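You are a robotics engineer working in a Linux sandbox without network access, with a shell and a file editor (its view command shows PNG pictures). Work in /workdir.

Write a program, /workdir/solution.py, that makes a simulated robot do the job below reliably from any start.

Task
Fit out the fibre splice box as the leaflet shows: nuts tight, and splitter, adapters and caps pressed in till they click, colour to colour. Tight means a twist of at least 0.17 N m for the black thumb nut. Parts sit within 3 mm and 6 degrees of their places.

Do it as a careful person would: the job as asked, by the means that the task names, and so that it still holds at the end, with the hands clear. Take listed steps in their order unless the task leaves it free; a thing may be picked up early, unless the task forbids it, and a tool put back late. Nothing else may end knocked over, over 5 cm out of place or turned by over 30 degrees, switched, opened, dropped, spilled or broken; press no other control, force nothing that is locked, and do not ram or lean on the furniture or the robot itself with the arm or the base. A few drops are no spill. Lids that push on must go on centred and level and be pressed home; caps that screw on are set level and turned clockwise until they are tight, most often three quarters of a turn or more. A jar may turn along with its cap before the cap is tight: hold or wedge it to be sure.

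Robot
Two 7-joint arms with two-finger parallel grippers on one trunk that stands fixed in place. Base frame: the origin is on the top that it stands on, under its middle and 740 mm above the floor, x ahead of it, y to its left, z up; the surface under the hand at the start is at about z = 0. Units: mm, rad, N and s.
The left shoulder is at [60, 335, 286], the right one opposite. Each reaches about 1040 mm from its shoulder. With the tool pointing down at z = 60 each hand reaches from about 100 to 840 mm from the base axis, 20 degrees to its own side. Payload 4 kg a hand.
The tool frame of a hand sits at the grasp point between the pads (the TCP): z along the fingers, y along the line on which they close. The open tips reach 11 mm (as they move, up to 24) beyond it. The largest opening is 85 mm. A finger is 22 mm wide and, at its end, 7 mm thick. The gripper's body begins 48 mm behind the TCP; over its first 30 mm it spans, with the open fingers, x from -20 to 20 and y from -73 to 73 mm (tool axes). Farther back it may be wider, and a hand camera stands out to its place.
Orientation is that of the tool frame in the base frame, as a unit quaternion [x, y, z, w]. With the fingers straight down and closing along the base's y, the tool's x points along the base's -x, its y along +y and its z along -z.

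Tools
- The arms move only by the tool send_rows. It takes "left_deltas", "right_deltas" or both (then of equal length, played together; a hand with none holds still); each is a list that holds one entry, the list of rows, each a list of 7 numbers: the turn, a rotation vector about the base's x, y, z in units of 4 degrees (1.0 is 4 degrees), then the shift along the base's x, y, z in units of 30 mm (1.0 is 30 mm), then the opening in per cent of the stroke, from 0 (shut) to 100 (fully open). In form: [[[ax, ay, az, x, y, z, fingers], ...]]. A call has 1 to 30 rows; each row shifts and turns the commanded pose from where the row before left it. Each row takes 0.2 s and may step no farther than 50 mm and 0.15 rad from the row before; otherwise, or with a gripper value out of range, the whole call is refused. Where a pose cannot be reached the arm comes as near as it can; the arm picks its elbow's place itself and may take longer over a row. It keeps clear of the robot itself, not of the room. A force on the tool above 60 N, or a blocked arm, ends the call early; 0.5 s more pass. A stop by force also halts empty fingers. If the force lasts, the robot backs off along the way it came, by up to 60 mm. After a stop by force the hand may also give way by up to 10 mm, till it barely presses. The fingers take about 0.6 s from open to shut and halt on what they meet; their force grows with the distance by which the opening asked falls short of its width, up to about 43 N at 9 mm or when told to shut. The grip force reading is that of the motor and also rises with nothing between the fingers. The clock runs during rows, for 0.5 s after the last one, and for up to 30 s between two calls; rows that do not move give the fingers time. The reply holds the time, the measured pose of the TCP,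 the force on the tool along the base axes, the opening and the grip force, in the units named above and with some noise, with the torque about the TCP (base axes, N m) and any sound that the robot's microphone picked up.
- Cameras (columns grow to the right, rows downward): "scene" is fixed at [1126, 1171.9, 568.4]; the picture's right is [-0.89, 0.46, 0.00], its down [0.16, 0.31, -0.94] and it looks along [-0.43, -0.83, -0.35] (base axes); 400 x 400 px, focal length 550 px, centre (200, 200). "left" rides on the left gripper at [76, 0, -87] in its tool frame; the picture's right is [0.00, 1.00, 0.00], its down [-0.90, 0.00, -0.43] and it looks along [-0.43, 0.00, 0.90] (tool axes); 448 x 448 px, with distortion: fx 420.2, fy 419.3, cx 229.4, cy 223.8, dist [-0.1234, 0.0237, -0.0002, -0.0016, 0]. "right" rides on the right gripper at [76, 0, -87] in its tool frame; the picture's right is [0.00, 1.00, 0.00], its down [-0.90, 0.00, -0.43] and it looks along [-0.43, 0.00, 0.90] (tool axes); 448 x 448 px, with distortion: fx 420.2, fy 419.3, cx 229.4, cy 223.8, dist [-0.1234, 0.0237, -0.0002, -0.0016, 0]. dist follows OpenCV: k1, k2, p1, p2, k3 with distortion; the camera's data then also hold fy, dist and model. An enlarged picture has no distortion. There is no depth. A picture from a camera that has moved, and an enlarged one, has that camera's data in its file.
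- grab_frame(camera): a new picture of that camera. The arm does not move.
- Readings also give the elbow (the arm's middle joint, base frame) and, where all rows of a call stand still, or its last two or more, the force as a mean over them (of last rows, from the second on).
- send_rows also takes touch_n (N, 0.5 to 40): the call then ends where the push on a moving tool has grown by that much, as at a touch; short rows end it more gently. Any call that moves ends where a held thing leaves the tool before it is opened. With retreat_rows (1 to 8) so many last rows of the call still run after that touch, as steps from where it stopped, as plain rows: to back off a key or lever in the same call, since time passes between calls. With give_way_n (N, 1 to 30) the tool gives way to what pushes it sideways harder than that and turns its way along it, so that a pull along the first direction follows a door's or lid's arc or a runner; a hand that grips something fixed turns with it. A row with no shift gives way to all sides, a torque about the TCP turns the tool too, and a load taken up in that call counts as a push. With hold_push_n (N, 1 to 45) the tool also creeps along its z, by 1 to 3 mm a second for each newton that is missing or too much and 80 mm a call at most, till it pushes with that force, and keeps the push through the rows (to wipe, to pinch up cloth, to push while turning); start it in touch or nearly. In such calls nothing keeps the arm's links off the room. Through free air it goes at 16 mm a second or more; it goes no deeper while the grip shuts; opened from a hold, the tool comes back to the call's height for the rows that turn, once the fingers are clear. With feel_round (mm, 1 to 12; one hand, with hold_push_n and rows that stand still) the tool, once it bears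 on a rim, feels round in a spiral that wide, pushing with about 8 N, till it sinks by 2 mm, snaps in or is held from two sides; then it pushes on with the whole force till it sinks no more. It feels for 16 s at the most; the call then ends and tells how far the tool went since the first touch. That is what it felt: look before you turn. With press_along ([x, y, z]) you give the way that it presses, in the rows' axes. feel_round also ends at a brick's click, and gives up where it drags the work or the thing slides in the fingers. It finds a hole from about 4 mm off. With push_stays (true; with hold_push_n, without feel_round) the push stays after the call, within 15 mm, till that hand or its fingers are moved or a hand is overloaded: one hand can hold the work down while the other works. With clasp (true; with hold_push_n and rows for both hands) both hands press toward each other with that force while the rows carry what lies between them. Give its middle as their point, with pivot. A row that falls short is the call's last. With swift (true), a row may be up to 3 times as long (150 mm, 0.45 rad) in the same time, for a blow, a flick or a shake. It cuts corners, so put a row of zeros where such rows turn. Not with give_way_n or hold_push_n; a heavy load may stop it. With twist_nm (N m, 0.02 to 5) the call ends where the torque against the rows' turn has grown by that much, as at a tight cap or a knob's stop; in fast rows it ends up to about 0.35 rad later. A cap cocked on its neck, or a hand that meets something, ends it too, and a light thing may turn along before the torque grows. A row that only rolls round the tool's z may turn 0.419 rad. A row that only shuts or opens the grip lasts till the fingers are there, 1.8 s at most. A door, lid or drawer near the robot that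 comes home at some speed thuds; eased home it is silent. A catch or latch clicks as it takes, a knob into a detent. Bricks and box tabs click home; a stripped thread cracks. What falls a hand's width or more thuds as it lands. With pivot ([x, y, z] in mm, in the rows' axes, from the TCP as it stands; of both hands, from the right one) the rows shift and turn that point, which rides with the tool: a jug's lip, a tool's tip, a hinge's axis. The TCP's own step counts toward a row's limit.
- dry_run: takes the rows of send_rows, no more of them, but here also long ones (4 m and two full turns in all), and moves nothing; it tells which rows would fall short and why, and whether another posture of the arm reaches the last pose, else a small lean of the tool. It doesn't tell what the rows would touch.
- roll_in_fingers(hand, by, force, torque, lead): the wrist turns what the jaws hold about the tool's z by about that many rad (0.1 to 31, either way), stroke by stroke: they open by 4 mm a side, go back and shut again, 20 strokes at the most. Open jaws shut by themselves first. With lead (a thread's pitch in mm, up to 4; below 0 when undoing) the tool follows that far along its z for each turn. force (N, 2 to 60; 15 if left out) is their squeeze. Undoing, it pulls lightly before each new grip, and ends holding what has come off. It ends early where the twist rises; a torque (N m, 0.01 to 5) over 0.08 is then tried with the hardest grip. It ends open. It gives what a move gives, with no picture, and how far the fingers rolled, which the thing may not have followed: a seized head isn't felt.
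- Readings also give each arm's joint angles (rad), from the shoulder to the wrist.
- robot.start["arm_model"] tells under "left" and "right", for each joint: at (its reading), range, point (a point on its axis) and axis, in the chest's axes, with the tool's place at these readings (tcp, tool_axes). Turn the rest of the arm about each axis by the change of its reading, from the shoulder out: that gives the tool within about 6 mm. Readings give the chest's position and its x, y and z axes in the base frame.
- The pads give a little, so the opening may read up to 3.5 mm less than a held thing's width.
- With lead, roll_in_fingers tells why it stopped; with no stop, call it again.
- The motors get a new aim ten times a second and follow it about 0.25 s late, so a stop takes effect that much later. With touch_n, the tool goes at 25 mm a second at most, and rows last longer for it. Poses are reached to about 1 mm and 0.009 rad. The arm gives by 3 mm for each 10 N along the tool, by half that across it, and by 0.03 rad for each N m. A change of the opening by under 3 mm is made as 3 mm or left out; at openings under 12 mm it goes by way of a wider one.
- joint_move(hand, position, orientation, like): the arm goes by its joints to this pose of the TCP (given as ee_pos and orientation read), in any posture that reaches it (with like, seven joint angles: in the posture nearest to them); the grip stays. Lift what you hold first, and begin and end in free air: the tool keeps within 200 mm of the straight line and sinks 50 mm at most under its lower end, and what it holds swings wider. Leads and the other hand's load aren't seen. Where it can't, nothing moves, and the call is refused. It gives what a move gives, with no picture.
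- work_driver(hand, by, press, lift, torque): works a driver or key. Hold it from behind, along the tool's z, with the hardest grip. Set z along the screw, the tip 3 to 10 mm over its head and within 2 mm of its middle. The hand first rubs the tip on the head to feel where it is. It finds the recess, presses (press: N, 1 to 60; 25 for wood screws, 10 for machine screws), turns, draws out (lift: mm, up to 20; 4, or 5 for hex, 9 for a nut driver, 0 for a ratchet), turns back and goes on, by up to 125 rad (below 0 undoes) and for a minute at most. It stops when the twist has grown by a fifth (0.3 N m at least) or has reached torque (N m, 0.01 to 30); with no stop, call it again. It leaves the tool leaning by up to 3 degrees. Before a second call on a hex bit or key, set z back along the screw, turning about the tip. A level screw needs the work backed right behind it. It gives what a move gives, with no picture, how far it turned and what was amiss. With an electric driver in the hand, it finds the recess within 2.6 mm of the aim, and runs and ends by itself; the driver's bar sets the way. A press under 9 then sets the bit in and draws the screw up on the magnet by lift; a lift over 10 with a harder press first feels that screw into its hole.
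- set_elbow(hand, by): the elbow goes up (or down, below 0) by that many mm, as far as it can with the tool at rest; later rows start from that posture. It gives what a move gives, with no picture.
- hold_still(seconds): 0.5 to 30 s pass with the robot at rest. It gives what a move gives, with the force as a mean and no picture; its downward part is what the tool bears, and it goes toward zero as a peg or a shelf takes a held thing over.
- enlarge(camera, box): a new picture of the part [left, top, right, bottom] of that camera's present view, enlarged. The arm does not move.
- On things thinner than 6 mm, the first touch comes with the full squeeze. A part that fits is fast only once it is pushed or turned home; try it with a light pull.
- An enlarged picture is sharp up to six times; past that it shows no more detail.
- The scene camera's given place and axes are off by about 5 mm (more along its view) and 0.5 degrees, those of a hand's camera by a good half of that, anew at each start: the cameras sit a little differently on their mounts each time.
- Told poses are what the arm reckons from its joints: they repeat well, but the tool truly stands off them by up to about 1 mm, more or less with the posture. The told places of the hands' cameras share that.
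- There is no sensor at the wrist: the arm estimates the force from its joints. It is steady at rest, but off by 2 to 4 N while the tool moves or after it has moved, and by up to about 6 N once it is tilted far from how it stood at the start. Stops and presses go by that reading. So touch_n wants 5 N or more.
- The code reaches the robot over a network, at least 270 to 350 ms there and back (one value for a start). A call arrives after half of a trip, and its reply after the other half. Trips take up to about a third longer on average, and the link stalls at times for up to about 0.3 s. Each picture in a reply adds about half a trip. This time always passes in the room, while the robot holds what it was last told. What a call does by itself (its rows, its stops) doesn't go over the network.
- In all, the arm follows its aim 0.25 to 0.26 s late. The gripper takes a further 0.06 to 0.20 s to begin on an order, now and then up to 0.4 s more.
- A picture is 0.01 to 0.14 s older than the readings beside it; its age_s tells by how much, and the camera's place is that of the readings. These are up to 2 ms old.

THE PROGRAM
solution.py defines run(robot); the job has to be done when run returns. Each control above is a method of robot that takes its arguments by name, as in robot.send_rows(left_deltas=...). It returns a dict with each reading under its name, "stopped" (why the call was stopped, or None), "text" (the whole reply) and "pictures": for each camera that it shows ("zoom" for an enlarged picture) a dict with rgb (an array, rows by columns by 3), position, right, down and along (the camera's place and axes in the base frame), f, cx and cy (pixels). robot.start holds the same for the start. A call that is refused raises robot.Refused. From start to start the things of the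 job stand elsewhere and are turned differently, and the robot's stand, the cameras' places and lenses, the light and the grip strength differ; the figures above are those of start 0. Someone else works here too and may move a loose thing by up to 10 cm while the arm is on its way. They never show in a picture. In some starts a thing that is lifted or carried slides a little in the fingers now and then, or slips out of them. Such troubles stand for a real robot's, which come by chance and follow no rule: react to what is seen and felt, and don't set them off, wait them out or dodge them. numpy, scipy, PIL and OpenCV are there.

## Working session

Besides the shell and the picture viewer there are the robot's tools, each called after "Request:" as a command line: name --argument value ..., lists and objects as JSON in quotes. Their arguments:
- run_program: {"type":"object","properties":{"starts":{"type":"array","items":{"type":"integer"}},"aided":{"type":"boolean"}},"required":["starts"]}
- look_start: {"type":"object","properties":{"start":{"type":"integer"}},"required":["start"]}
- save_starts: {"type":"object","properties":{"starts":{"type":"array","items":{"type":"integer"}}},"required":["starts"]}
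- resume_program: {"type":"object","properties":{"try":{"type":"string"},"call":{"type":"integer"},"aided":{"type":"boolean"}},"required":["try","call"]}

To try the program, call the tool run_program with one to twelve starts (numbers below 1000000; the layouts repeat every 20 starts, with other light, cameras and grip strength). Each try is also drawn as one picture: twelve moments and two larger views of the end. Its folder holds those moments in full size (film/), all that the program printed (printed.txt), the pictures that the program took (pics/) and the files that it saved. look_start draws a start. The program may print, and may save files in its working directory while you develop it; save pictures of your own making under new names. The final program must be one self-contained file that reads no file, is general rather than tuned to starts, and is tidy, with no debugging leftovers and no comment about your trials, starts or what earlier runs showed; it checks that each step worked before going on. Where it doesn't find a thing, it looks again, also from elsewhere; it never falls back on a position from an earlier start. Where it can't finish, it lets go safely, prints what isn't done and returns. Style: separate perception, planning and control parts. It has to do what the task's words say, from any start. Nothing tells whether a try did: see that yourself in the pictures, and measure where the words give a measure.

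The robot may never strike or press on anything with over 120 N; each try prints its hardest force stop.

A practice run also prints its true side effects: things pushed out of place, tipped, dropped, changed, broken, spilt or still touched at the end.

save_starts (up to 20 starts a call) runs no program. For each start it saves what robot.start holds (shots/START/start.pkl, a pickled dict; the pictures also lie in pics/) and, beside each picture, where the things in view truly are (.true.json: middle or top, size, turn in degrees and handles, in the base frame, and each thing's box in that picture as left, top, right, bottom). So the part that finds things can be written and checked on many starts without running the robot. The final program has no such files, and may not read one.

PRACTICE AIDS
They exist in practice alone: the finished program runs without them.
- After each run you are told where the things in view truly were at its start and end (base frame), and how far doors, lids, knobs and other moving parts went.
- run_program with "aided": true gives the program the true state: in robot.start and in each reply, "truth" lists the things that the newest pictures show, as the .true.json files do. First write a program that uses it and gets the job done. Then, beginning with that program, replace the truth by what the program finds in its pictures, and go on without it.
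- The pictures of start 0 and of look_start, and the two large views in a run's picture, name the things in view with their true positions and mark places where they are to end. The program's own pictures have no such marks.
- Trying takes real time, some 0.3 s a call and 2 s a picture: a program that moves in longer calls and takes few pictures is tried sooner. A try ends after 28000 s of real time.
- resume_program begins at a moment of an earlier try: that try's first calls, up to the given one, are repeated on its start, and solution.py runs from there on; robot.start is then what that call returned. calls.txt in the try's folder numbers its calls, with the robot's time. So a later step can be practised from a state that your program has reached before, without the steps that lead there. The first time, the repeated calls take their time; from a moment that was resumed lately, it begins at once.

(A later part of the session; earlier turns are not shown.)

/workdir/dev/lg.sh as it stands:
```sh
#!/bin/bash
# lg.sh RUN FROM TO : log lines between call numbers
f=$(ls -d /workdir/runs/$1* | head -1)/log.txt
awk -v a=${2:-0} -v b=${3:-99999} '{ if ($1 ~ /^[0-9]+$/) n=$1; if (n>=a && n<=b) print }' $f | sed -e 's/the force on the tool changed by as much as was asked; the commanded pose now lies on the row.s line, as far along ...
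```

```bash
cd /workdir; W=260 dev/lg.sh 024_start107 85 135 | grep -v "err \["; cat dev/lib.py dev/show.py
```

```text
85 164s r 24 {'touch_n': 8} [419.3, -15.8, 42.2] F [-1.7, -2.2, -1.9] gap 55.9 43.6 stopped in row 22: TOUCH
86 165s r 1  [419.1, -16.0, 42.1] F [-2.3, -2.0, -1.2] gap 63.8 0.0
88 168s r 5  [418.8, -16.2, 131.1] F [-1.3, -1.3, -2.1] gap 63.8 0.1
     fit measure_box 89 [ 0.1 -0.1 -0.2] [-0.  -0.   0.1] support 0.88 
     fit is_on_seat 89 [ 0.2  0.4 -0.3] [-0.  -0.  -0.1] support 0.83 like 0.85
##   DONE blue cassette 168
92 172s r 8  [437.5, -283.4, 106.7] F [-0.9, -2.7, -0.2] gap 84.7 0.0
95 174s r 4  [507.5, -279.8, 106.8] F [-3.6, -3.4, -0.9] gap 84.7 0.1
   fallen [93, 96] orange cassette [ 472. -281.    6.] 20 (471.4,-281.4,5.8 y93.1 z[-0. -0.  1.]) -> (471.4,-281.4,5.8 y93.1 z[-0. -0.  1.]) 
   recognise [93, 96] orange cassette [ 472.2 -281.3    6. ] (471.4,-281.4,5.8 y93.1 z[-0. -0.  1.]) 
99 180s r 4  [471.4, -281.6, 72.0] F [-0.6, -3.4, -0.5] gap 69.9 0.1
100 181s r 2  [471.2, -281.0, 49.7] F [0.1, -2.1, -0.3] gap 69.9 0.0
101 184s r 8 {'touch_n': 8} [472.3, -281.1, 24.0] F [-0.2, -1.9, 5.6] gap 70.3 1.7
102 186s r 1  [473.2, -280.7, 35.8] F [-0.5, -1.3, 5.4] gap 0.0 34.2 stops so far: 1, the hardest at 60 N stopped in row 1: the force on the tool passed its limit at 60 N (the readings are from after the stop); the commanded pose is now the measured one
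## Trying again: the right arm stopped in row 1: the force on the tool passed its limit at 60 N (the readings are from after the stop); the commanded pose is now the measured one.
104 187s r 5  [471.8, -281.1, 74.0] F [0.0, -3.2, -0.6] gap 0.0 34.9 stops so far: 1, the hardest at 60 N stopped in row 2: the held thing left the tool; the commanded pose is now the measured one
## Trying again: the right arm stopped in row 2: the held thing left the tool; the commanded pose is now the measured one.
106 189s r 4  [471.1, -281.1, 125.3] F [-0.6, -2.9, 0.2] gap 0.0 34.7 stops so far: 1, the hardest at 60 N
108 192s r 9  [469.8, -479.9, 319.4] F [0.0, -0.1, -1.9] gap 0.0 35.4 stops so far: 1, the hardest at 60 N
110 196s l 11  [419.9, 119.8, 339.5] F [-0.1, -0.7, 0.1] gap 85.1 0.0 stops so far: 1, the hardest at 60 N
113 200s l 11  [519.9, 0.3, 339.1] F [-1.3, -1.3, -0.2] gap 85.1 0.1 stops so far: 1, the hardest at 60 N
116 204s l 11  [560.0, 400.1, 340.2] F [-1.3, -0.9, 0.9] gap 85.1 0.0 stops so far: 1, the hardest at 60 N
119 206s l 5  [469.2, 479.8, 320.3] F [-0.2, -1.1, -0.1] gap 85.1 0.0 stops so far: 1, the hardest at 60 N
121 210s r 11  [420.4, -119.3, 340.2] F [-1.0, -0.9, 1.0] gap 84.7 0.1 stops so far: 1, the hardest at 60 N
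124 214s r 11  [520.0, -0.2, 340.3] F [-0.3, -2.4, 0.7] gap 84.7 0.0 stops so far: 1, the hardest at 60 N
127 218s r 11  [559.5, -400.2, 340.7] F [1.3, -0.7, -0.1] gap 84.7 0.1 stops so far: 1, the hardest at 60 N
   stock [111, 114, 117, 122, 125, 128] 17 [('grommet', [643.0, 362.0, 13.0]), ('grommet', [334.0, 76.0, 13.0]), ('thumb nut', [527.0, 286.0, 7.0]), ('thumb nut', [626.0, 92.0, 7.0]), ('drum', [637.0, 4.0, 13.0]), ('splitter', [637.0, -131.0, 7.0]), ('blue cap
131 237s r 8  [533.8, -352.1, 107.1] F [1.4, -2.7, 0.8] gap 84.7 0.0 stops so far: 1, the hardest at 60 N
134 239s r 4  [464.0, -349.9, 107.7] F [0.3, -2.7, -0.3] gap 84.7 0.0 stops so far: 1, the hardest at 60 N
   fallen [132, 135] orange cassette [ 499. -351.    6.] 20 (498.7,-351.2,5.2 y88.2 z[ 0. -0.  1.]) -> (498.7,-351.2,5.2 y88.2 z[ 0. -0.  1.]) 
   recognise [132, 135] orange cassette [ 499.2 -351.3    5.9] (498.7,-351.2,5.2 y88.2 z[ 0. -0.  1.]) 
import glob,json,pickle,time,sys
for _f in sorted(glob.glob('/workdir/src/*.py')): exec(compile(open(_f).read(),_f,'exec'))
np.set_printoptions(precision=2,suppress=True,linewidth=200)
def truth(s):
    d={}
    for f in glob.glob(f'/workdir/shots/{s%20}/pics/*.true.json'):
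        for t in json.load(open(f))['things']: d[(t['name'],tuple(t['centre']))]=t
    return list(d.values())
MOUNT={h:frame(np.array([[0,1,0],[-0.9022,0,-0.4313],[-0.4313,0,0.9022]]).T,p) for h,p in (('left',(75.6,0.05,-86.05)),('right',(76.05,-1.2,-86.15)))}
def mkview(c,h,cam,gap=85):
    v=View(c,cam,None); v.gripper=Thing(gripper_shape(gap),v.told@inverse(MOUNT[h])); v.h=h; return v
def draw(v,things,k=1,others=()):
    o=cv2.resize(v.rgb.astype(np.uint8),None,fx=k,fy=k,interpolation=cv2.INTER_CUBIC)
    for t in things:
        if t is None: continue
        for u in v.project(outline(v,t,others)[0]): cv2.circle(o,tuple(np.round(((u+0.5)*k-0.5)*8).astype(int)),6,(255,0,255),-1,cv2.LINE_AA,3)
    return o
PAL=np.array([(200,170,110),(255,255,255),(128,128,128),(0,0,0),(0,0,255),(0,200,0),(255,0,0),(255,255,0),(255,128,0),(90,0,90)],np.uint8)
def save(ims,cols,sc=1,f='/workdir/pics/z.png'):
    ims=[cv2.resize(i,None,fx=sc,fy=sc,interpolation=cv2.INTER_AREA) for i in ims]
    h=max(i.shape[0] for i in ims); w=max(i.shape[1] for i in ims)
    W=np.zeros((h*((len(ims)+cols-1)//cols),w*cols,3),np.uint8)
    for k,i in enumerate(ims): W[h*(k//cols):h*(k//cols)+i.shape[0],w*(k%cols):w*(k%cols)+i.shape[1]]=i
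    cv2.imwrite(f,W[...,::-1])
def ps(p): return f'({p[0,3]:.1f},{p[1,3]:.1f},{p[2,3]:.1f} y{heading(p[:3,0]):.1f} z{p[:3,2].round(2)})'
ALL=[*CASSETTES.values(),COVER,NUT,NUT,DRUM,SPLITTER,GROMMET,GROMMET,*ADAPTERS.values(),*CAPS.values()]
SH={x.name:x for x in ALL+[BOX,BOARD,RACK]}
def rundir(r): return sorted(glob.glob(f'/workdir/runs/{r}*'))[0]
def stream(f):
    with open(f,'rb') as F:
        while 1:
            try: yield pickle.load(F)
            except Exception: return
def loadviews(r):
    it=stream(rundir(r)+'/views.pk'); out={}; cams={}
    for d in it:
        n=next(it); t=d['told']; cams[d['hand']]=cam=cams.get(d['hand']) or Camera(); cam.correction,cam.table_hue=d['cor'],d['hue']
        v=View(dict(right=t[:3,0],down=t[:3,1],along=t[:3,2],position=t[:3,3],f=d['f'],cx=d['c'][0]+.5,cy=d['c'][1]+.5,rgb=np.zeros((448,448,3),np.uint8)),cam,Thing(gripper_shape(round(d['gap'])),d['tool']))
        del v.rgb; v.png=d['rgb']; v.n=n; v.hand=d['hand']; out[n]=v
    return out
View.rgb=cached_property(lambda s:cv2.imdecode(s.png,1).astype(np.float32)); View.rgb.__set_name__(View,'rgb')
def loadfits(r): return [(tag,ns,Thing(SH[n],a),b is not None and Thing(SH[n],b) or None,[Thing(SH[m],p) for m,p in o if m in SH]) for tag,ns,n,a,b,o in stream(rundir(r)+'/fits.pk')]
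from lib import *
r=sys.argv[1]; V=loadviews(r); F=loadfits(r); ims=[]
for n in map(int,sys.argv[4:]):
    t=[f[3] or f[2] for f in F if n in f[1]]; im=draw(V[n],t); cv2.putText(im,str(n),(2,14),0,0.5,(255,0,255)); ims.append(im)
save(ims,int(sys.argv[2]),float(sys.argv[3]))
```

```bash
cd /workdir; W=230 dev/lg.sh 024_start125 190 262 | grep -v "err \[\|fit fit_held"; echo; W=230 dev/lg.sh 024_start114 290 400 | grep -v "err \[\|fit fit_held" | grep -v "^[0-9]* [0-9]*s . [0-9]*  .*gap 8[45]"
```

```text
190 318s l 8 {'touch_n': 8} [328.1, 288.4, 32.1] F [1.1, 0.5, -0.1] gap 37.5 0.1
191 320s l 1  [328.2, 288.5, 32.3] F [1.3, 0.5, 0.2] gap 24.0 37.5
   held 192 [ 0.   0.1 -0.2] [-0.  -0.1  2. ] moved 0.2 0.1 (327.8,288.6,7.3 y-3.2 z[ 0. -0.  1.]) 
193 322s l 4  [328.1, 288.6, 86.9] F [-0.6, -0.6, -0.5] gap 24.0 38.0
195 330s l 30  [453.6, 10.3, 125.3] F [0.5, 1.6, 0.1] gap 24.0 38.0
196 331s l 3  [452.3, -3.7, 125.3] F [0.0, 1.4, -1.7] gap 24.0 37.8
   held 197 [-0.3 -0.3  0.1] [-0.  -0.1  2.1] moved 0.4 0.1 (452.0,-3.5,100.2 y13.1 z[0. 0. 1.]) 
     fit measure_box 198 [ 0.2 -0.   0.2] [-0.  0. -0.] support 0.91 
199 334s l 2  [452.0, -4.7, 105.4] F [-0.9, 0.6, 2.8] gap 24.0 38.0
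200 335s l 10 {'touch_n': 8} [453.0, -5.4, 99.5] F [-2.1, 1.2, -0.6] gap 24.0 38.1 stopped in row 4: TOUCH
201 397s l roll_in_fingers {'by': 15, 'force': 30, 'torque': 0.22, 'lead': 1.1} [453.5, -4.0, 97.4] F [-1.7, -0.8, -0.9] gap 35.7 0.1 fingers rolled: 14.992 strokes: 6
202 398s l 2  [453.5, -4.5, 94.9] F [-1.9, -0.7, 0.5] gap 35.7 0.0
203 459s l roll_in_fingers {'by': 15, 'force': 30, 'torque': 0.22, 'lead': 1.1} [452.3, -4.7, 93.5] F [-1.7, -1.6, -0.6] gap 35.7 0.0 fingers rolled: 13.614 strokes: 5
204 460s l 2  [451.9, -4.7, 95.5] F [-2.6, -0.5, -1.0] gap 35.7 0.1
205 513s l roll_in_fingers {'by': 15, 'force': 30, 'torque': 0.22, 'lead': 1.1} [452.6, -4.5, 94.0] F [-1.2, 1.1, -1.5] gap 35.1 0.1 fingers rolled: 8.762 strokes: 5 stopped: the twist at the wrist rose to the torque asked for
206 514s l 2  [452.9, -4.4, 95.0] F [-1.4, 0.9, -1.1] gap 35.1 0.0
207 517s l roll_in_fingers {'by': 0.5, 'force': 30, 'torque': 0.3, 'lead': 1.1} [452.8, -4.4, 97.7] F [-0.6, -1.2, 1.3] gap 0.0 28.8 fingers rolled: 0.0 strokes: 0 stopped: the jaws are shut, and hold nothing
## Trying again: the thumb nut left the fingers.
209 519s l 3  [452.6, -3.2, 124.9] F [-0.8, -1.0, -0.9] gap 36.0 0.1
211 523s l 15  [468.9, 480.0, 319.9] F [-1.2, 0.1, -2.3] gap 36.0 0.0
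213 527s r 14  [451.6, -4.7, 125.2] F [-0.9, 0.6, 1.0] gap 36.0 0.1
215 529s r 3  [451.9, -4.8, 173.1] F [-0.4, 1.1, 1.1] gap 36.0 0.0
     fit measure_box 216 [-0.4  0.4 -0.1] [-0.   0.  -0.1] support 0.98 
     fit is_on_seat 216 [ 0.1  0.1 -0. ] [ 0.2 -0.1  0. ] support 0.83 like 0.94
217 531s r 4  [452.2, -5.0, 110.2] F [-0.8, -0.2, 2.7] gap 35.7 0.1
218 533s r 6 {'touch_n': 8} [452.3, -4.8, 89.8] F [-0.7, 0.5, 3.6] gap 35.7 0.1
219 545s r roll_in_fingers {'by': 15, 'force': 30, 'torque': 0.22, 'lead': 1.1} [452.8, -4.8, 89.9] F [-0.6, 0.3, 2.3] gap 37.2 0.1 fingers rolled: 0.035 strokes: 2 stopped: the twist at the wrist rose to the torque asked for
220 546s r 2  [452.9, -4.8, 88.7] F [-1.2, 0.9, 3.0] gap 37.2 0.0
221 558s r roll_in_fingers {'by': 0.5, 'force': 30, 'torque': 0.3, 'lead': 1.1} [452.9, -4.8, 88.7] F [-0.5, 0.9, 2.1] gap 36.3 0.1 fingers rolled: 0.175 strokes: 2 stopped: the twist at the wrist rose to the torque asked for
222 560s r 2  [452.9, -4.8, 88.8] F [-0.5, 0.9, 2.1] gap 36.3 0.0
223 561s r 3  [452.3, -4.4, 132.9] F [-0.4, 2.0, 1.6] gap 36.3 0.0
224 563s r 1  [452.2, -4.4, 132.5] F [-0.4, 2.0, 1.6] gap 0.0 30.3
225 567s r 16 {'touch_n': 8} [452.2, -5.2, 97.3] F [-2.0, -1.8, 6.8] gap 0.0 30.5
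226 568s r 3  [452.2, -5.1, 132.6] F [0.2, 0.8, 0.6] gap 0.0 30.6
## Trying again: the thumb nut is not on its seat.
228 572s r 14  [469.7, -479.9, 319.3] F [-0.7, 2.6, 2.0] gap 0.0 30.1
230 576s l 11  [419.2, 119.9, 339.9] F [-0.1, 0.5, 1.0] gap 85.2 0.1
233 580s l 11  [520.5, 0.6, 339.0] F [-0.9, 0.7, 0.2] gap 85.2 0.1
236 584s l 11  [559.7, 400.4, 340.8] F [-1.3, -0.1, -0.4] gap 85.2 0.1
239 586s l 5  [470.3, 479.9, 320.2] F [0.9, -0.2, 0.1] gap 85.2 0.0
241 590s r 11  [420.6, -119.8, 339.8] F [-0.4, 0.8, 1.0] gap 85.2 0.0
244 594s r 11  [520.4, 0.2, 340.4] F [-0.6, -0.6, 1.2] gap 85.2 0.1
247 598s r 11  [559.9, -400.8, 340.5] F [-1.4, 0.9, 1.9] gap 85.2 0.1
   stock [231, 234, 237, 242, 245, 248] 13 [('yellow cap', [642.0, 0.0, 8.0]), ('grommet', [461.0, 385.0, 13.0]), ('blue cap', [385.0, 371.0, 8.0]), ('grommet', [362.0, 415.0, 13.0]), ('drum', [650.0, 129.0, 13.0]), ('thumb nut', 
250 608s r 13  [452.0, -4.6, 124.2] F [0.3, -0.2, 2.5] gap 36.0 0.0
252 610s r 3  [452.1, -4.0, 172.0] F [-0.4, 0.8, 0.3] gap 36.0 0.1
     fit measure_box 253 [ 0.  -0.4 -0. ] [-0.  0.  0.] support 0.98 
     fit is_on_seat 253 [ 0.1  0.1 -0. ] [ 0.2 -0.1  0. ] support 0.86 like 0.94
254 612s r 4  [452.6, -5.3, 110.9] F [0.2, 0.3, 2.7] gap 36.0 0.0
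255 614s r 6 {'touch_n': 8} [452.7, -4.9, 89.4] F [-0.6, 0.4, 2.6] gap 36.0 0.1
256 627s r roll_in_fingers {'by': 15, 'force': 30, 'torque': 0.22, 'lead': 1.1} [452.5, -5.0, 89.5] F [0.0, 0.8, 2.8] gap 36.3 0.0 fingers rolled: 0.367 strokes: 2 stopped: the twist at the wrist rose to the torque asked for
257 628s r 2  [452.5, -5.0, 89.5] F [0.0, 0.8, 2.9] gap 36.3 0.2
258 640s r roll_in_fingers {'by': 0.5, 'force': 30, 'torque': 0.3, 'lead': 1.1} [451.7, -5.3, 89.7] F [-0.2, 1.1, 1.7] gap 35.7 0.0 fingers rolled: 0.017 strokes: 2 stopped: the twist at the wrist rose to the torque asked for
259 641s r 2  [451.7, -5.3, 89.7] F [-0.2, 1.1, 1.6] gap 35.7 0.0
260 642s r 3  [452.5, -4.4, 131.9] F [-0.6, 0.3, 1.2] gap 35.7 0.1
261 644s r 1  [452.6, -4.4, 131.9] F [-0.6, 0.3, 1.2] gap 0.0 30.7
262 648s r 16 {'touch_n': 8} [452.7, -4.3, 97.4] F [-1.1, 0.0, 3.7] gap 0.0 30.8 stopped in row 16: TOUCH

291 841s r 3  [509.8, 249.3, 142.5] F [-2.4, -0.2, 0.1] gap 70.5 0.1
292 844s r 8 {'touch_n': 8} [510.2, 267.7, 122.4] F [-2.5, -1.6, 0.5] gap 70.5 0.0
293 846s r 1  [510.4, 267.6, 123.3] F [-1.8, -2.2, 0.2] gap 60.0 32.3
294 847s l 1  [509.3, 295.0, 123.1] F [0.5, -0.5, -0.2] gap 33.9 0.0
295 849s l 5  [509.4, 352.3, 179.9] F [1.8, 1.0, 0.9] gap 33.9 0.0
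   held 296 [0.1 0.6 0.5] [-0.2 -3.   0.1] moved 0.8 3.0 (509.5,280.9,109.4 y0.1 z[ 0.01 -0.73  0.68]) 
298 857s l 30  [476.0, 460.3, 296.6] F [1.7, -1.1, 0.2] gap 33.9 0.0
299 859s l 8  [470.2, 481.3, 319.7] F [0.6, 0.7, 1.1] gap 33.9 0.1
301 865s r 22  [496.2, 1.3, 125.2] F [-3.2, -0.3, -1.0] gap 8.1 1.3 stopped in row 21: the held thing left the tool; the commanded pose is now the measured one
## Trying again: the splitter left the fingers.
303 867s r 3  [496.8, -0.9, 124.7] F [0.6, 0.3, -0.9] gap 72.0 0.0
     fit measure_box 304 [0.4 0.2 0. ] [ 0.  0. -0.] support 0.92 
     fit is_on_seat 304 [ 1.1  0.4 -1.1] [0.  0.1 0. ] support 0.33 like 0.41
     fit is_on_seat 304 [-0.3 -0.2  0.2] [-0.  -0.1  0.5] support 0.15 like 0.44
306 871s r 14  [469.8, -480.3, 321.0] F [-0.4, 1.5, -0.6] gap 72.0 0.0
   stock [309, 312, 315] 0 []
   fallen [309, 312, 315] splitter [497.   1.  20.] 160 None -> (486.8,27.4,17.2 y72.5 z[ 0.95 -0.3   0.  ]) 
   fallen [319, 322] splitter [487.  27.  17.] 20 None -> (480.4,13.8,8.7 y72.8 z[ 0.96 -0.3   0.  ]) 
   recognise [319, 322] splitter [486.8  27.4  17.2] (480.4,13.8,8.7 y72.8 z[ 0.96 -0.3   0.  ]) 
## Trying again: the splitter cannot be taken hold of.
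   stock [327, 330, 333, 338, 341, 344] 10 [('yellow cap', [358.0, 184.0, 8.0]), ('blue cap', [516.0, 372.0, 8.0]), ('red cap', [581.0, 127.0, 8.0]), ('grommet', [416.0, 281.0, 13.0]), ('grommet', [292.0, 178.0, 13.0]), ('blue ada
   stock [349, 352, 355] 0 []
   fallen [349, 352, 355] splitter [480.  14.  20.] 160 None -> (487.1,27.2,17.7 y72.5 z[ 0.95 -0.3   0.  ]) 
   fallen [360, 363] splitter [487.  27.  18.] 20 None -> None 
   recognise [360, 363] splitter [487.1  27.2  17.7] None 
## Trying again: the splitter is not where it was.
   stock [368, 371, 374] 0 []
   fallen [368, 371, 374] splitter [487.  27.  20.] 160 None -> (487.1,27.2,17.9 y72.6 z[ 0.95 -0.3  -0.  ]) 
   fallen [378, 381] splitter [487.  27.  18.] 20 None -> (487.0,26.1,15.7 y72.7 z[ 0.95 -0.3   0.  ]) 
   recognise [378, 381] splitter [487.1  27.2  17.9] (487.0,26.1,15.7 y72.7 z[ 0.95 -0.3   0.  ]) 
384 1020s l 4  [497.7, 62.1, 81.6] F [-0.2, 1.9, 1.5] gap 27.6 0.1
385 1021s l 2  [494.1, 51.1, 62.5] F [0.1, 2.9, 1.9] gap 27.6 0.1
386 1024s l 8 {'touch_n': 8} [491.6, 37.2, 38.0] F [-0.6, 2.5, -0.9] gap 27.6 0.1
387 1025s l 1  [491.5, 37.3, 38.1] F [-0.2, 2.5, -0.8] gap 20.1 32.0
   held 388 [-0.9 -0.6 -0.4] [-0.1 -0.7  0.3] moved 1.1 0.3 (487.8,26.8,15.6 y72.3 z[ 0.95 -0.3   0.  ]) 
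389 1027s l 4  [491.6, 37.5, 92.9] F [0.4, -0.9, 1.6] gap 20.1 31.6
391 1035s l 30  [503.1, 238.8, 120.0] F [1.6, -1.0, 0.2] gap 20.1 32.4
392 1038s l 11  [507.0, 298.5, 127.4] F [1.7, -0.4, 0.4] gap 20.1 31.6
   held 395 [ 1.  -0.   0.1] [-0.  -2.9  0.7] moved 1.0 0.7 (507.6,280.9,109.4 y24.4 z[-0.01 -0.71  0.7 ]) 
     fit hand_over 396 [-0.5  0.   0.2] [-0.3  1.1 -0.1] support 0.44 like 0.36
397 1046s r 3  [506.8, 250.7, 143.2] F [-0.2, -1.1, -0.3] gap 69.9 0.0
398 1049s r 8 {'touch_n': 8} [506.8, 269.9, 123.7] F [-0.7, -1.0, 0.4] gap 69.9 0.1
399 1051s r 1  [506.6, 269.6, 124.1] F [-0.9, -1.9, 1.0] gap 60.3 31.4
400 1052s l 1  [507.1, 298.5, 127.6] F [1.4, 0.2, 0.9] gap 33.9 0.1
```

```bash
cd /workdir; W=700 dev/lg.sh 024_start111 0 290 | grep "stock\|##\|recognise.*nut\|fallen.*nut"
```

```text
   stock [7, 10, 13, 16, 19, 24, 27, 30, 33, 36] 17 [('grommet', [434.0, 374.0, 13.0]), ('green cap', [545.0, 347.0, 8.0]), ('blue cap', [335.0, 196.0, 8.0]), ('grommet', [522.0, 179.0, 13.0]), ('cover', [349.0, -326.0, 2.0]), ('thumb nut', [630.0, 253.0, 7.0]), ('yellow cap', [329.0, -111.0, 8.0]), ('red cap', [344.0, 133.0, 8.0]), ('drum', [676.0, 111.0, 13.0]), ('blue cassette', [559.0, -363.0, 6.0]), ('splitter', [650.0, -43.0, 7.0]), ('orange cassette', [479.0, -309.0, 6.0]), ('yellow adapter', [450.0, 291.0, 12.0]), ('green adapter', [631.0, 203.0, 12.0]), ('blue adapter', [567.0, 231.0, 12.0]), ('red adapter', [668.0, 11.0, 12.0]), ('green cassette', [640.0, -252.0, 6.0])]
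##   DONE blue cassette 167
##   DONE orange cassette 206
##   DONE green cassette 243
##   DONE cover 278
   stock [169, 172, 175] 0 []
   fallen [169, 172, 175] thumb nut [489. -70.  20.] 160 None -> None 
   recognise [181, 184] thumb nut [630.3 252.7   6.9] (630.4,253.2,7.2 y3.0 z[0. 0. 1.]) 
##   DONE thumb nut 525
   stock [215, 218, 221] 0 []
   fallen [215, 218, 221] thumb nut [489. -70.  20.] 160 None -> None 
## Trying again: the thumb nut was not found.
   stock [226, 229, 232, 237, 240, 243] 13 [('green cap', [546.0, 347.0, 8.0]), ('grommet', [522.0, 180.0, 13.0]), ('grommet', [434.0, 374.0, 13.0]), ('yellow cap', [330.0, -111.0, 8.0]), ('red cap', [344.0, 133.0, 8.0]), ('drum', [676.0, 111.0, 13.0]), ('blue cap', [336.0, 196.0, 8.0]), ('splitter', [649.0, -43.0, 7.0]), ('blue adapter', [567.0, 231.0, 12.0]), ('thumb nut', [706.0, 184.0, 7.0]), ('yellow adapter', [450.0, 291.0, 12.0]), ('green adapter', [630.0, 204.0, 12.0]), ('red adapter', [668.0, 11.0, 12.0])]
   recognise [249, 252] thumb nut [706.4 184.4   7. ] (706.9,185.7,7.7 y3.9 z[ 0. -0.  1.]) 
##   DONE thumb nut 823
```

```bash
cd /workdir; ls -la runs/023*/views.pk; for r in 13 60 64 68 69; do echo "=== $r"; W=200 dev/lg.sh 023_start$r | grep "## DROP\|## Trying\|## SKIP\|fallen .* 160 \|DONE" | awk '/DROP/{p=1} p{print} /DONE|SKIP/{p=0}' | sed 's/## Trying again: the /  !/; s/ 160 None//' ; done
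```

```text
-rw-r--r-- 1 agent agent  7250307 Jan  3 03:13 runs/023_start13/views.pk
-rw-r--r-- 1 agent agent 21463775 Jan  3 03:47 runs/023_start60/views.pk
-rw-r--r-- 1 agent agent  7337246 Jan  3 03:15 runs/023_start64/views.pk
-rw-r--r-- 1 agent agent 26195749 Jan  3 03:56 runs/023_start68/views.pk
-rw-r--r-- 1 agent agent 29114590 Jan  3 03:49 runs/023_start69/views.pk
-rw-r--r-- 1 agent agent 22959091 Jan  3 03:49 runs/023_start70/views.pk
-rw-r--r-- 1 agent agent  7426491 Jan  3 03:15 runs/023_start72/views.pk
-rw-r--r-- 1 agent agent 21425686 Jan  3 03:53 runs/023_start74/views.pk
-rw-r--r-- 1 agent agent 28847060 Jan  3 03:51 runs/023_start75/views.pk
-rw-r--r-- 1 agent agent 26122133 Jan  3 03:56 runs/023_start78/views.pk
-rw-r--r-- 1 agent agent 23024271 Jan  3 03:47 runs/023_start82/views.pk
-rw-r--r-- 1 agent agent  9503987 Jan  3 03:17 runs/023_start85/views.pk
=== 13
## DROP orange cassette (459.4,32.0,108.5 y90.4 z[-0.  0.  1.]) speed 68 box [-41.  49. 108.]
  !orange cassette left the fingers.
   fallen [125, 128, 131] orange cassette [458.  61.  20.] -> (490.3,22.3,28.2 y79.1 z[ 0. -0.  1.]) [('TRUE', [492.0, 23.0, 35.0], 79.0, 26)]
  !orange cassette is not where it was.
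   fallen [177, 180, 183] orange cassette [491.  23.  20.] -> (490.9,22.8,34.5 y79.5 z[ 0.43 -0.    0.9 ]) [('TRUE', [492.0, 23.0, 35.0], 79.0, 26)]
  !orange cassette cannot be taken hold of.
   fallen [195, 198, 201] orange cassette [489.  22.  20.] -> (490.5,22.8,32.0 y79.4 z[0.31 0.02 0.95]) [('TRUE', [492.0, 23.0, 35.0], 79.0, 26)]
  !orange cassette cannot be taken hold of.
## SKIP orange cassette
=== 60
## DROP thumb nut (514.7,224.8,70.4 y20.8 z[ 0. -0.  1.]) speed 67 box [244. -27.  70.]
  !thumb nut left the fingers.
##   DONE thumb nut 812
## DROP splitter (493.0,-38.0,106.9 y110.9 z[-0.01  0.16  0.99]) speed 70 box [-19.  -4. 107.]
  !splitter left the fingers.
   fallen [377, 380, 383] splitter [497.  -8.  20.] -> None []
   fallen [408, 411, 414] splitter [489. -19.  20.] -> None []
  !splitter was not found.
   fallen [451, 454, 457] splitter [489. -20.  20.] -> (475.1,-49.4,27.1 y-103.0 z[-0.  0. -1.]) []
  !splitter is not where it was.
   fallen [467, 470, 473] splitter [475. -49.  20.] -> None []
   fallen [498, 501, 504] splitter [489. -19.  20.] -> None []
  !splitter was not found.
## SKIP splitter
## DROP grommet (494.5,75.1,96.5 y116.0 z[-0.  0.  1.]) speed 69 box [94. -6. 97.]
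  !grommet left the fingers.
   fallen [535, 538, 541] grommet [496.  48.  20.] -> (492.8,90.1,17.3 y121.3 z[0. 0. 1.]) [('TRUE', [493.0, 90.0, 19.0], 121.0, 0), ('TRUE', [431.0, 420.0, 13.0], 7.0, 0)]
##   DONE grommet 1228
## DROP grommet (447.2,355.3,75.6 y24.8 z[ 0. -0.  1.]) speed 67 box [375.  39.  76.]
  !grommet left the fingers.
##   DONE grommet 1300
## DROP yellow adapter (542.4,103.7,95.3 y106.5 z[-0.01 -0.17  0.99]) speed 46 box [123. -54.  95.]
  !yellow adapter left the fingers.
   fallen [807, 810, 813] yellow adapter [547.  84.  20.] -> None []
  !yellow adapter is not where it was.
   fallen [887, 891, 896] yellow adapter [709.  56.  20.] -> None []
   fallen [899, 902, 905] yellow adapter [490. -20.  20.] -> None []
  !yellow adapter was not found.
   fallen [942, 945, 948] yellow adapter [489. -20.  20.] -> None []
  !yellow adapter was not found.
## SKIP yellow adapter
## DROP red cap (562.7,-1.4,100.0 y-39.7 z[-0.  0.  1.]) speed 62 box [ 18. -73. 100.]
  !red cap left the fingers.
##   DONE red cap 2029
=== 64
## DROP cover (453.3,-30.0,94.9 y-85.8 z[-0. -0.  1.]) speed 69 box [-11.  60.  95.]
  !cover left the fingers.
  !cover did not come between the fingers.
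  !cover did not come between the fingers.
  !cover did not come between the fingers.
## SKIP cover
=== 68
## DROP orange cassette (426.5,-75.9,109.0 y87.9 z[-0.  0.  1.]) speed 68 box [-39.  40. 109.]
  !orange cassette left the fingers.
   fallen [145, 148, 151] orange cassette [419. -50.  20.] -> (480.5,-102.6,25.7 y-92.3 z[-0.  0. -1.]) [('TRUE', [481.0, -103.0, 26.0], 88.0, 180)]
  !orange cassette left the fingers.
##   DONE orange cassette 468
## DROP thumb nut (437.6,77.8,96.7 y21.6 z[ 0. -0.  1.]) speed 68 box [116.  36.  97.]
  !thumb nut left the fingers.
   fallen [370, 373, 376] thumb nut [429.  52.  20.] -> (439.1,57.9,14.8 y7.6 z[ 0. -0.  1.]) []
  !thumb nut has slid in the fingers.
##   DONE thumb nut 1170
## DROP drum (500.8,-90.2,106.0 y-40.0 z[0. 0. 1.]) speed 67 box [-49. -35. 106.]
  !drum left the fingers.
   fallen [491, 494, 497] drum [477. -99.  20.] -> (515.3,-81.1,38.4 y3.0 z[ 0. -0.  1.]) [('TRUE', [515.0, -81.0, 39.0], 28.0, 0)]
##   DONE drum 1254
## DROP splitter (482.5,14.9,106.7 y83.0 z[-0.   -0.04  1.  ]) speed 67 box [ 54. -12. 107.]
  !splitter left the fingers.
   fallen [567, 570, 573] splitter [481.   1.  20.] -> (457.8,35.4,13.2 y-89.3 z[-1.   -0.01 -0.  ]) []
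  !splitter is not where it was.
   fallen [611, 614, 617] splitter [458.  35.  20.] -> (457.3,35.6,11.8 y-89.8 z[-1. -0. -0.]) []
  !splitter is not where it was.
   fallen [629, 632, 635] splitter [457.  36.  20.] -> (457.7,35.2,13.0 y-89.0 z[-1.   -0.02 -0.  ]) []
  !splitter is not where it was.
## SKIP splitter
## DROP grommet (448.7,167.4,86.1 y51.9 z[ 0.01 -0.01  1.  ]) speed 68 box [205.  31.  86.]
  !grommet left the fingers.
   fallen [695, 698, 701] grommet [463. 145.  20.] -> (507.8,171.4,14.1 y-79.3 z[-0.98 -0.19  0.  ]) [('TRUE', [482.0, -167.0, 19.0], -93.0, 0), ('TRUE', [508.0, 171.0, 16.0], -80.0, 90)]
##   DONE grommet 1655
## DROP green adapter (526.0,-36.6,93.8 y25.0 z[-0.   -0.06  1.  ]) speed 69 box [  5. -57.  94.]
  !green adapter left the fingers.
   fallen [867, 870, 873] green adapter [532. -67.  20.] -> (533.1,10.6,36.7 y151.3 z[0.48 0.88 0.  ]) [('TRUE', [533.0, 10.0, 38.0], 151.0, 90)]
##   DONE green adapter 1926
## DROP red adapter (397.0,-104.2,117.0 y-134.9 z[-0.74  0.62  0.26]) speed 69 box [-69.  68. 117.]
  !red adapter left the fingers.
  !red adapter left the fingers.
##   DONE red adapter 2119
## DROP yellow adapter (498.9,282.8,105.1 y8.3 z[ 0.19 -0.75  0.64]) speed 22 box [322. -14. 105.]
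  !yellow adapter left the fingers.
##   DONE yellow adapter 2227
=== 69
## DROP orange cassette (479.5,-241.7,109.1 y40.6 z[0.1  0.03 0.99]) speed 70 box [277.  95. 109.]
  !orange cassette left the fingers.
##   DONE orange cassette 333
## DROP cover (463.6,10.8,96.8 y85.7 z[0. 0. 1.]) speed 68 box [27. 56. 97.]
  !cover left the fingers.
##   DONE cover 465
## DROP thumb nut (460.6,56.7,104.9 y-127.3 z[-0.  0.  1.]) speed 68 box [-17.  50. 105.]
  !thumb nut left the fingers.
  !thumb nut is not where it was.
   fallen [409, 412, 415] thumb nut [589. -89.  20.] -> None []
   fallen [420, 423, 426] thumb nut [409.  43.  20.] -> None []
  !thumb nut was not found.
   fallen [451, 454, 457] thumb nut [409.  43.  20.] -> None []
  !thumb nut was not found.
## SKIP thumb nut
## DROP drum (422.9,9.5,113.9 y-29.0 z[0. 0. 1.]) speed 69 box [ 32.  16. 114.]
  !drum left the fingers.
   fallen [486, 489, 492] drum [417.  36.  20.] -> None [('TRUE', [418.0, -59.0, 27.0], -45.0, 90)]
   fallen [529, 532, 535] drum [410.  43.  20.] -> None [('TRUE', [418.0, -59.0, 27.0], -45.0, 90)]
  !drum was not found.
   fallen [560, 563, 566] drum [410.  43.  20.] -> None [('TRUE', [418.0, -59.0, 27.0], -45.0, 90)]
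  !drum was not found.
   fallen [603, 606, 609] drum [409.  43.  20.] -> None [('TRUE', [418.0, -59.0, 27.0], -45.0, 90)]
  !drum was not found.
## SKIP drum
## DROP blue adapter (502.6,134.8,100.4 y58.6 z[-0.   -0.44  0.9 ]) speed 54 box [-100.   85.  100.]
  !blue adapter left the fingers.
   fallen [752, 755, 758] blue adapter [481. 132.  20.] -> None [('TRUE', [692.0, 137.0, 12.0], -91.0, 90)]
##   DONE blue adapter 1508
## DROP green adapter (586.1,82.7,82.4 y30.7 z[ 0.53 -0.81  0.25]) speed 45 box [-56. 172.  82.]
  !green adapter left the fingers.
##   DONE green adapter 1631
## DROP red adapter (491.5,-235.8,101.8 y74.2 z[-0.   -0.36  0.93]) speed 69 box [270. 106. 102.]
  !red adapter left the fingers.
##   DONE red adapter 1796
## DROP yellow adapter (453.4,292.5,75.0 y92.6 z[ 1.    0.04 -0.  ]) speed 67 box [-252.   22.   75.]
  !yellow adapter left the fingers.
##   DONE yellow adapter 1907
## DROP green cap (347.9,165.8,91.6 y-5.3 z[ 0. -0.  1.]) speed 67 box [-116.  -72.   92.]
  !green cap left the fingers.
##   DONE green cap 2090
## DROP red cap (375.8,84.9,105.7 y-29.9 z[-0.  0.  1.]) speed 69 box [-39. -38. 106.]
  !red cap left the fingers.
   fallen [1235, 1238, 1241] red cap [363.  61.  20.] -> (384.4,100.6,16.1 y-31.0 z[-0. -0.  1.]) [('TRUE', [384.0, 100.0, 15.0], -14.0, 0)]
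##   DONE red cap 2178
```

```bash
cd /workdir; for r in 70 72 74 75 78 82 85; do echo "=== $r"; W=200 dev/lg.sh 023_start$r | grep "## DROP\|## Trying\|## SKIP\|fallen .* 160 \|DONE\|recognise" | awk '/DROP/{p=1;b=""} p{b=b"\n"$0} /SKIP/{if(p)print b;p=0} /DONE/{p=0}' | sed 's/## Trying again: the /  !/; s/ 160 None//' | grep -v "left the fingers" | cut -c1-170; done
```

```text
=== 70

## DROP green cap (587.7,-83.4,105.7 y-47.8 z[-0. -0.  1.]) speed 70 box [-75. -43. 106.]
   fallen [952, 955, 958] green cap [602. -59.  20.] -> (510.8,-89.0,14.5 y-99.9 z[-0.99  0.17  0.  ]) [('TRUE', [511.0, -88.0, 16.0], 81.0, 90)]
   recognise [962, 965] green cap [510.8 -89.   14.5] (511.5,-88.4,15.6 y-99.2 z[-0.99  0.16  0.  ]) [('TRUE', [511.0, -88.0, 16.0], 81.0, 90)]
  !green cap cannot be taken hold of.
   fallen [992, 995, 998] green cap [511. -88.  20.] -> (511.6,-88.2,16.5 y83.8 z[ 0.99 -0.11 -0.  ]) [('TRUE', [511.0, -88.0, 16.0], 81.0, 90)]
   recognise [1002, 1005] green cap [511.6 -88.2  16.5] (511.3,-88.3,15.1 y80.9 z[ 0.99 -0.16  0.  ]) [('TRUE', [511.0, -88.0, 16.0], 81.0, 90)]
  !green cap cannot be taken hold of.
   fallen [1010, 1013, 1016] green cap [511. -88.  20.] -> (511.8,-88.3,15.7 y-99.4 z[-0.99  0.16  0.  ]) [('TRUE', [511.0, -88.0, 16.0], 81.0, 90)]
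   recognise [1020, 1023] green cap [511.8 -88.3  15.7] (511.6,-88.2,15.4 y-98.9 z[-0.99  0.16  0.  ]) [('TRUE', [511.0, -88.0, 16.0], 81.0, 90)]
  !green cap cannot be taken hold of.
## SKIP green cap
=== 72

## DROP cover (396.7,-126.1,89.1 y91.0 z[ 0. -0.  1.]) speed 69 box [-41.  88.  89.]
   recognise [194, 197] cover [ 369.3 -138.2    2. ] None [('TRUE', [364.0, -137.0, 19.0], -90.0, 23)]
  !cover is not where it was.
   recognise [232, 235] cover [ 369.2 -138.4    1.9] (371.0,-136.5,7.5 y90.2 z[-0.07 -0.    1.  ]) [('TRUE', [364.0, -137.0, 19.0], -90.0, 23)]
   recognise [241, 244] cover [ 371.  -136.5    7.5] (368.2,-135.9,1.8 y90.5 z[-0.  0.  1.]) [('TRUE', [364.0, -137.0, 19.0], -90.0, 23)]
  !cover did not come between the fingers.
   recognise [266, 269] cover [ 369.1 -138.9    1.9] (370.6,-137.3,8.4 y88.4 z[-0. -0.  1.]) [('TRUE', [364.0, -137.0, 19.0], -90.0, 23)]
  !cover did not come between the fingers.
## SKIP cover
=== 74

## DROP splitter (501.0,70.5,107.3 y71.3 z[-0.   -0.2   0.98]) speed 68 box [111. -23. 107.]
   fallen [447, 450, 453] splitter [499.  43.  20.] -> (519.3,67.0,16.1 y-137.2 z[-0.68  0.73 -0.  ]) []
   recognise [457, 460] splitter [519.3  67.   16.1] (520.9,67.3,22.1 y51.8 z[ 0.79 -0.62 -0.  ]) []
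  !splitter did not come between the fingers.
   fallen [506, 509, 512] splitter [521.  67.  20.] -> (516.0,66.3,11.3 y-152.1 z[-0.47  0.88 -0.  ]) []
   recognise [518, 521] splitter [516.   66.3  11.3] (517.6,66.6,17.2 y-152.4 z[ 0.07 -0.07 -1.  ]) []
  !splitter cannot be taken hold of.
   fallen [528, 531, 534] splitter [518.  67.  20.] -> (516.4,66.5,11.4 y-151.7 z[-0.47  0.88 -0.  ]) []
   recognise [540, 543] splitter [516.4  66.5  11.4] (517.5,66.3,9.9 y-151.9 z[-0.47  0.87 -0.14]) []
## SKIP splitter
=== 75

## DROP thumb nut (432.6,-37.8,104.4 y12.4 z[ 0. -0.  1.]) speed 68 box [-52.  46. 104.]
   fallen [236, 239, 242] thumb nut [425. -49.  20.] -> (508.7,-8.8,13.9 y-3.8 z[-0. -0.  1.]) []
   recognise [248, 251] thumb nut [508.7  -8.8  13.9] None []
  !thumb nut is not where it was.
   fallen [276, 279, 282] thumb nut [509.  -9.  20.] -> (509.2,-9.4,14.8 y-48.1 z[-0.06  0.47  0.88]) []
   recognise [286, 289] thumb nut [509.2  -9.4  14.8] None []
  !thumb nut is not where it was.
   fallen [294, 297, 300] thumb nut [509.  -9.  20.] -> (509.1,-8.8,13.3 y-22.7 z[-0.  0.  1.]) []
   recognise [306, 309] thumb nut [509.1  -8.8  13.3] None []
  !thumb nut is not where it was.
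## SKIP thumb nut

## DROP splitter (504.2,92.9,106.7 y76.5 z[ 0.   -0.11  0.99]) speed 68 box [ 82. -20. 107.]
   recognise [497, 500] splitter [522.1 161.9   7. ] (525.4,163.6,22.0 y91.3 z[1.   0.02 0.  ]) []
  !splitter has slid in the fingers.
  !splitter cannot be taken hold of.
   fallen [602, 605, 608] splitter [481.  12.  20.] -> None []
  !splitter was not found.
## SKIP splitter

## DROP grommet (494.6,-88.9,107.8 y-98.5 z[-0.  0.  1.]) speed 69 box [-100.  -18.  108.]
   fallen [635, 638, 641] grommet [ 494. -117.   20.] -> (490.4,-96.1,13.1 y43.7 z[-0.56  0.83  0.  ]) [('TRUE', [490.0, -96.0, 14.0], -1.0, 90)]
   recognise [645, 648] grommet [490.4 -96.1  13.1] (490.4,-96.1,13.2 y45.9 z[-0.56  0.83  0.  ]) [('TRUE', [490.0, -96.0, 14.0], -1.0, 90)]
  !grommet cannot be taken hold of.
   fallen [687, 690, 693] grommet [490. -96.  20.] -> (490.2,-96.3,13.1 y68.5 z[-0.57  0.82  0.  ]) [('TRUE', [490.0, -96.0, 14.0], -1.0, 90)]
   recognise [697, 700] grommet [490.2 -96.3  13.1] (490.2,-95.9,13.3 y11.4 z[-0.56  0.83 -0.  ]) [('TRUE', [490.0, -96.0, 14.0], -1.0, 90)]
  !grommet cannot be taken hold of.
   fallen [705, 708, 711] grommet [490. -96.  20.] -> (490.0,-94.4,10.2 y126.8 z[ 0.83  0.56 -0.  ]) [('TRUE', [490.0, -96.0, 14.0], -1.0, 90)]
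   recognise [715, 718] grommet [490.  -94.4  10.2] (490.2,-96.0,13.7 y23.9 z[-0.56  0.83 -0.  ]) [('TRUE', [490.0, -96.0, 14.0], -1.0, 90)]
  !grommet cannot be taken hold of.
## SKIP grommet

## DROP green adapter (553.9,58.9,94.7 y91.7 z[ 0.   -0.17  0.99]) speed 69 box [ 50. -71.  95.]
   fallen [923, 926, 929] green adapter [549.  30.  20.] -> (552.7,118.8,21.0 y-156.7 z[ 0.18  0.71 -0.68]) [('TRUE', [552.0, 118.0, 23.0], 96.0, 135)]
  !green adapter cannot be taken hold of.
   fallen [932, 935, 938] green adapter [553. 119.  20.] -> (552.6,118.7,21.5 y-139.8 z[ 0.15  0.72 -0.67]) [('TRUE', [552.0, 118.0, 23.0], 96.0, 135)]
  !green adapter cannot be taken hold of.
## SKIP green adapter

## DROP yellow cap (542.8,107.5,101.5 y11.7 z[ 0. -0.  1.]) speed 67 box [ 98. -58. 102.]
   recognise [1291, 1294] yellow cap [462.3 156.1   8.5] (462.7,155.5,10.0 y69.2 z[ 0.93 -0.36  0.  ]) [('TRUE', [462.0, 156.0, 10.0], 69.0, 90)]
  !yellow cap cannot be taken hold of.
   recognise [1322, 1325] yellow cap [463.2 154.    8.5] (462.9,155.5,10.4 y69.1 z[ 0.93 -0.36  0.  ]) [('TRUE', [462.0, 156.0, 10.0], 69.0, 90)]
  !yellow cap cannot be taken hold of.
   recognise [1340, 1343] yellow cap [462.3 156.1  10.4] (462.2,155.5,9.8 y69.0 z[ 0.93 -0.36  0.  ]) [('TRUE', [462.0, 156.0, 10.0], 69.0, 90)]
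  !yellow cap cannot be taken hold of.
## SKIP yellow cap
=== 78

## DROP grommet (483.1,-186.0,104.5 y-105.1 z[ 0. -0.  1.]) speed 70 box [-100.  -20.  105.]
   fallen [548, 551, 554] grommet [ 477. -213.   20.] -> (502.3,-183.0,20.6 y-48.3 z[-0.3   0.95 -0.  ]) [('TRUE', [499.0, -184.0, 18.0], 17.0, 90)]
   recognise [558, 561] grommet [ 502.3 -183.    20.6] (502.9,-185.4,19.8 y90.9 z[-0.28  0.96  0.  ]) [('TRUE', [499.0, -184.0, 18.0], 17.0, 90)]
  !grommet cannot be taken hold of.
   fallen [586, 589, 592] grommet [ 503. -185.   20.] -> (498.6,-184.3,17.7 y16.6 z[ 0.29 -0.96  0.  ]) [('TRUE', [499.0, -184.0, 18.0], 17.0, 90)]
   recognise [596, 599] grommet [ 498.6 -184.3   17.7] (498.7,-184.3,17.2 y-163.0 z[-0.29  0.96  0.  ]) [('TRUE', [499.0, -184.0, 18.0], 17.0, 90)]
  !grommet cannot be taken hold of.
   fallen [604, 607, 610] grommet [ 499. -184.   20.] -> (497.7,-184.7,15.2 y-163.5 z[-0.28  0.96  0.  ]) [('TRUE', [499.0, -184.0, 18.0], 17.0, 90)]
   recognise [614, 617] grommet [ 497.7 -184.7   15.2] (502.7,-185.4,19.4 y-177.6 z[-0.29  0.96  0.  ]) [('TRUE', [499.0, -184.0, 18.0], 17.0, 90)]
  !grommet cannot be taken hold of.
## SKIP grommet

## DROP green cap (553.0,-8.8,94.1 y2.0 z[0. 0. 1.]) speed 68 box [ 84. -64.  94.]
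   fallen [1073, 1076, 1079] green cap [550. -35.  20.] -> (560.3,7.8,16.8 y173.0 z[0.12 0.99 0.  ]) [('TRUE', [561.0, 9.0, 16.0], 175.0, 90)]
   recognise [1085, 1088] green cap [560.3   7.8  16.8] (561.8,13.9,11.7 y2.6 z[-0.07 -0.46  0.88]) [('TRUE', [561.0, 9.0, 16.0], 175.0, 90)]
  !green cap cannot be taken hold of.
   fallen [1127, 1130, 1133] green cap [562.  14.  20.] -> (560.5,9.2,17.1 y-4.3 z[-0.08 -1.   -0.  ]) [('TRUE', [561.0, 9.0, 16.0], 175.0, 90)]
   recognise [1137, 1140] green cap [560.5   9.2  17.1] (561.3,12.7,10.6 y25.6 z[-0.05 -0.36  0.93]) [('TRUE', [561.0, 9.0, 16.0], 175.0, 90)]
  !green cap cannot be taken hold of.
   fallen [1145, 1148, 1151] green cap [561.  13.  20.] -> (560.7,9.3,17.4 y-7.1 z[-0.12 -0.99 -0.03]) [('TRUE', [561.0, 9.0, 16.0], 175.0, 90)]
   recognise [1155, 1158] green cap [560.7   9.3  17.4] (560.7,8.5,16.9 y13.4 z[-0.09  0.65  0.75]) [('TRUE', [561.0, 9.0, 16.0], 175.0, 90)]
  !green cap cannot be taken hold of.
## SKIP green cap
=== 82

## DROP drum (390.3,-173.0,99.9 y-62.3 z[0. 0. 1.]) speed 66 box [-76. -60. 100.]
   fallen [327, 330, 333] drum [ 379. -151.   20.] -> (397.6,-188.9,39.3 y-8.1 z[-0.  0.  1.]) [('TRUE', [397.0, -189.0, 39.0], 40.0, 0)]
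   recognise [337, 340] drum [ 397.6 -188.9   39.3] None [('TRUE', [397.0, -189.0, 39.0], 40.0, 0)]
  !drum is not where it was.
   fallen [368, 371, 374] drum [ 398. -189.   20.] -> (397.6,-188.9,39.2 y5.3 z[ 0. -0.  1.]) [('TRUE', [397.0, -189.0, 39.0], 40.0, 0)]
   recognise [378, 381] drum [ 397.6 -188.9   39.2] None [('TRUE', [397.0, -189.0, 39.0], 40.0, 0)]
  !drum is not where it was.
   fallen [384, 387, 390] drum [ 398. -189.   20.] -> (397.6,-188.8,39.4 y3.4 z[ 0. -0.  1.]) [('TRUE', [397.0, -189.0, 39.0], 40.0, 0)]
   recognise [394, 397] drum [ 397.6 -188.8   39.4] None [('TRUE', [397.0, -189.0, 39.0], 40.0, 0)]
  !drum is not where it was.
## SKIP drum

## DROP blue adapter (344.2,-166.4,118.7 y-162.0 z[-0.35  0.82  0.45]) speed 68 box [-105.  -22.  119.]
   fallen [569, 572, 575] blue adapter [ 346. -192.   20.] -> (360.1,-145.3,17.4 y16.6 z[ 0.29 -0.96  0.01]) [('TRUE', [359.0, -146.0, 18.0], -164.0, 90)]
   recognise [579, 582] blue adapter [ 360.1 -145.3   17.4] (360.0,-145.3,17.5 y16.0 z[ 0.28 -0.96  0.  ]) [('TRUE', [359.0, -146.0, 18.0], -164.0, 90)]
  !blue adapter cannot be taken hold of.
   fallen [621, 624, 627] blue adapter [ 360. -145.   20.] -> (360.2,-145.8,17.0 y17.5 z[ 0.3  -0.95 -0.  ]) [('TRUE', [359.0, -146.0, 18.0], -164.0, 90)]
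   recognise [631, 634] blue adapter [ 360.2 -145.8   17. ] (360.1,-145.7,18.1 y16.0 z[ 0.28 -0.96 -0.  ]) [('TRUE', [359.0, -146.0, 18.0], -164.0, 90)]
  !blue adapter cannot be taken hold of.
   fallen [639, 642, 645] blue adapter [ 360. -146.   20.] -> (360.6,-145.7,17.3 y-163.4 z[-0.29  0.96  0.  ]) [('TRUE', [359.0, -146.0, 18.0], -164.0, 90)]
   recognise [649, 652] blue adapter [ 360.6 -145.7   17.3] (360.0,-145.7,17.9 y16.0 z[ 0.28 -0.96 -0.  ]) [('TRUE', [359.0, -146.0, 18.0], -164.0, 90)]
  !blue adapter cannot be taken hold of.
## SKIP blue adapter

## DROP green adapter (623.8,-27.1,85.7 y134.2 z[0.74 0.62 0.25]) speed 64 box [ 191. -121.   86.]
   fallen [677, 680, 683] green adapter [634.  -3.  20.] -> None []
   fallen [711, 714, 717] green adapter [403. -77.  20.] -> None []
  !green adapter was not found.
   fallen [754, 757, 760] green adapter [403. -76.  20.] -> None []
  !green adapter was not found.
   fallen [788, 791, 794] green adapter [403. -77.  20.] -> None []
  !green adapter was not found.
## SKIP green adapter
=== 85

## DROP cover (459.6,-23.3,96.4 y90.4 z[0. 0. 1.]) speed 69 box [-82.  46.  96.]
   fallen [232, 235, 238] cover [458.   4.  20.] -> (458.1,-53.2,42.4 y84.2 z[-0.12 -0.41  0.9 ]) [('TRUE', [458.0, -67.0, 46.0], -98.0, 30)]
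   recognise [242, 245] cover [458.1 -53.2  42.4] (456.3,-74.3,13.5 y81.1 z[-0. -0.  1.]) [('TRUE', [458.0, -67.0, 46.0], -98.0, 30)]
   recognise [251, 254] cover [456.3 -74.3  13.5] (457.5,-62.2,39.5 y82.7 z[-0.07 -0.49  0.87]) [('TRUE', [458.0, -67.0, 46.0], -98.0, 30)]
   recognise [258, 261] cover [457.5 -62.2  39.5] (458.5,-49.4,33.2 y83.1 z[0. 0. 1.]) [('TRUE', [458.0, -67.0, 46.0], -98.0, 30)]
   recognise [265, 268] cover [458.5 -49.4  33.2] None [('TRUE', [458.0, -67.0, 46.0], -98.0, 30)]
  !cover is not where it was.
   fallen [293, 296, 299] cover [458. -49.  20.] -> (458.4,-62.2,40.6 y82.2 z[-0.06 -0.49  0.87]) [('TRUE', [458.0, -67.0, 46.0], -98.0, 30)]
   recognise [304, 307] cover [458.4 -62.2  40.6] None [('TRUE', [458.0, -67.0, 46.0], -98.0, 30)]
  !cover is not where it was.
   fallen [310, 313, 316] cover [458. -62.  20.] -> (458.5,-60.0,42.6 y82.1 z[-0.06 -0.48  0.88]) [('TRUE', [458.0, -67.0, 46.0], -98.0, 30)]
   recognise [321, 324] cover [458.5 -60.   42.6] None [('TRUE', [458.0, -67.0, 46.0], -98.0, 30)]
  !cover is not where it was.
## SKIP cover
```

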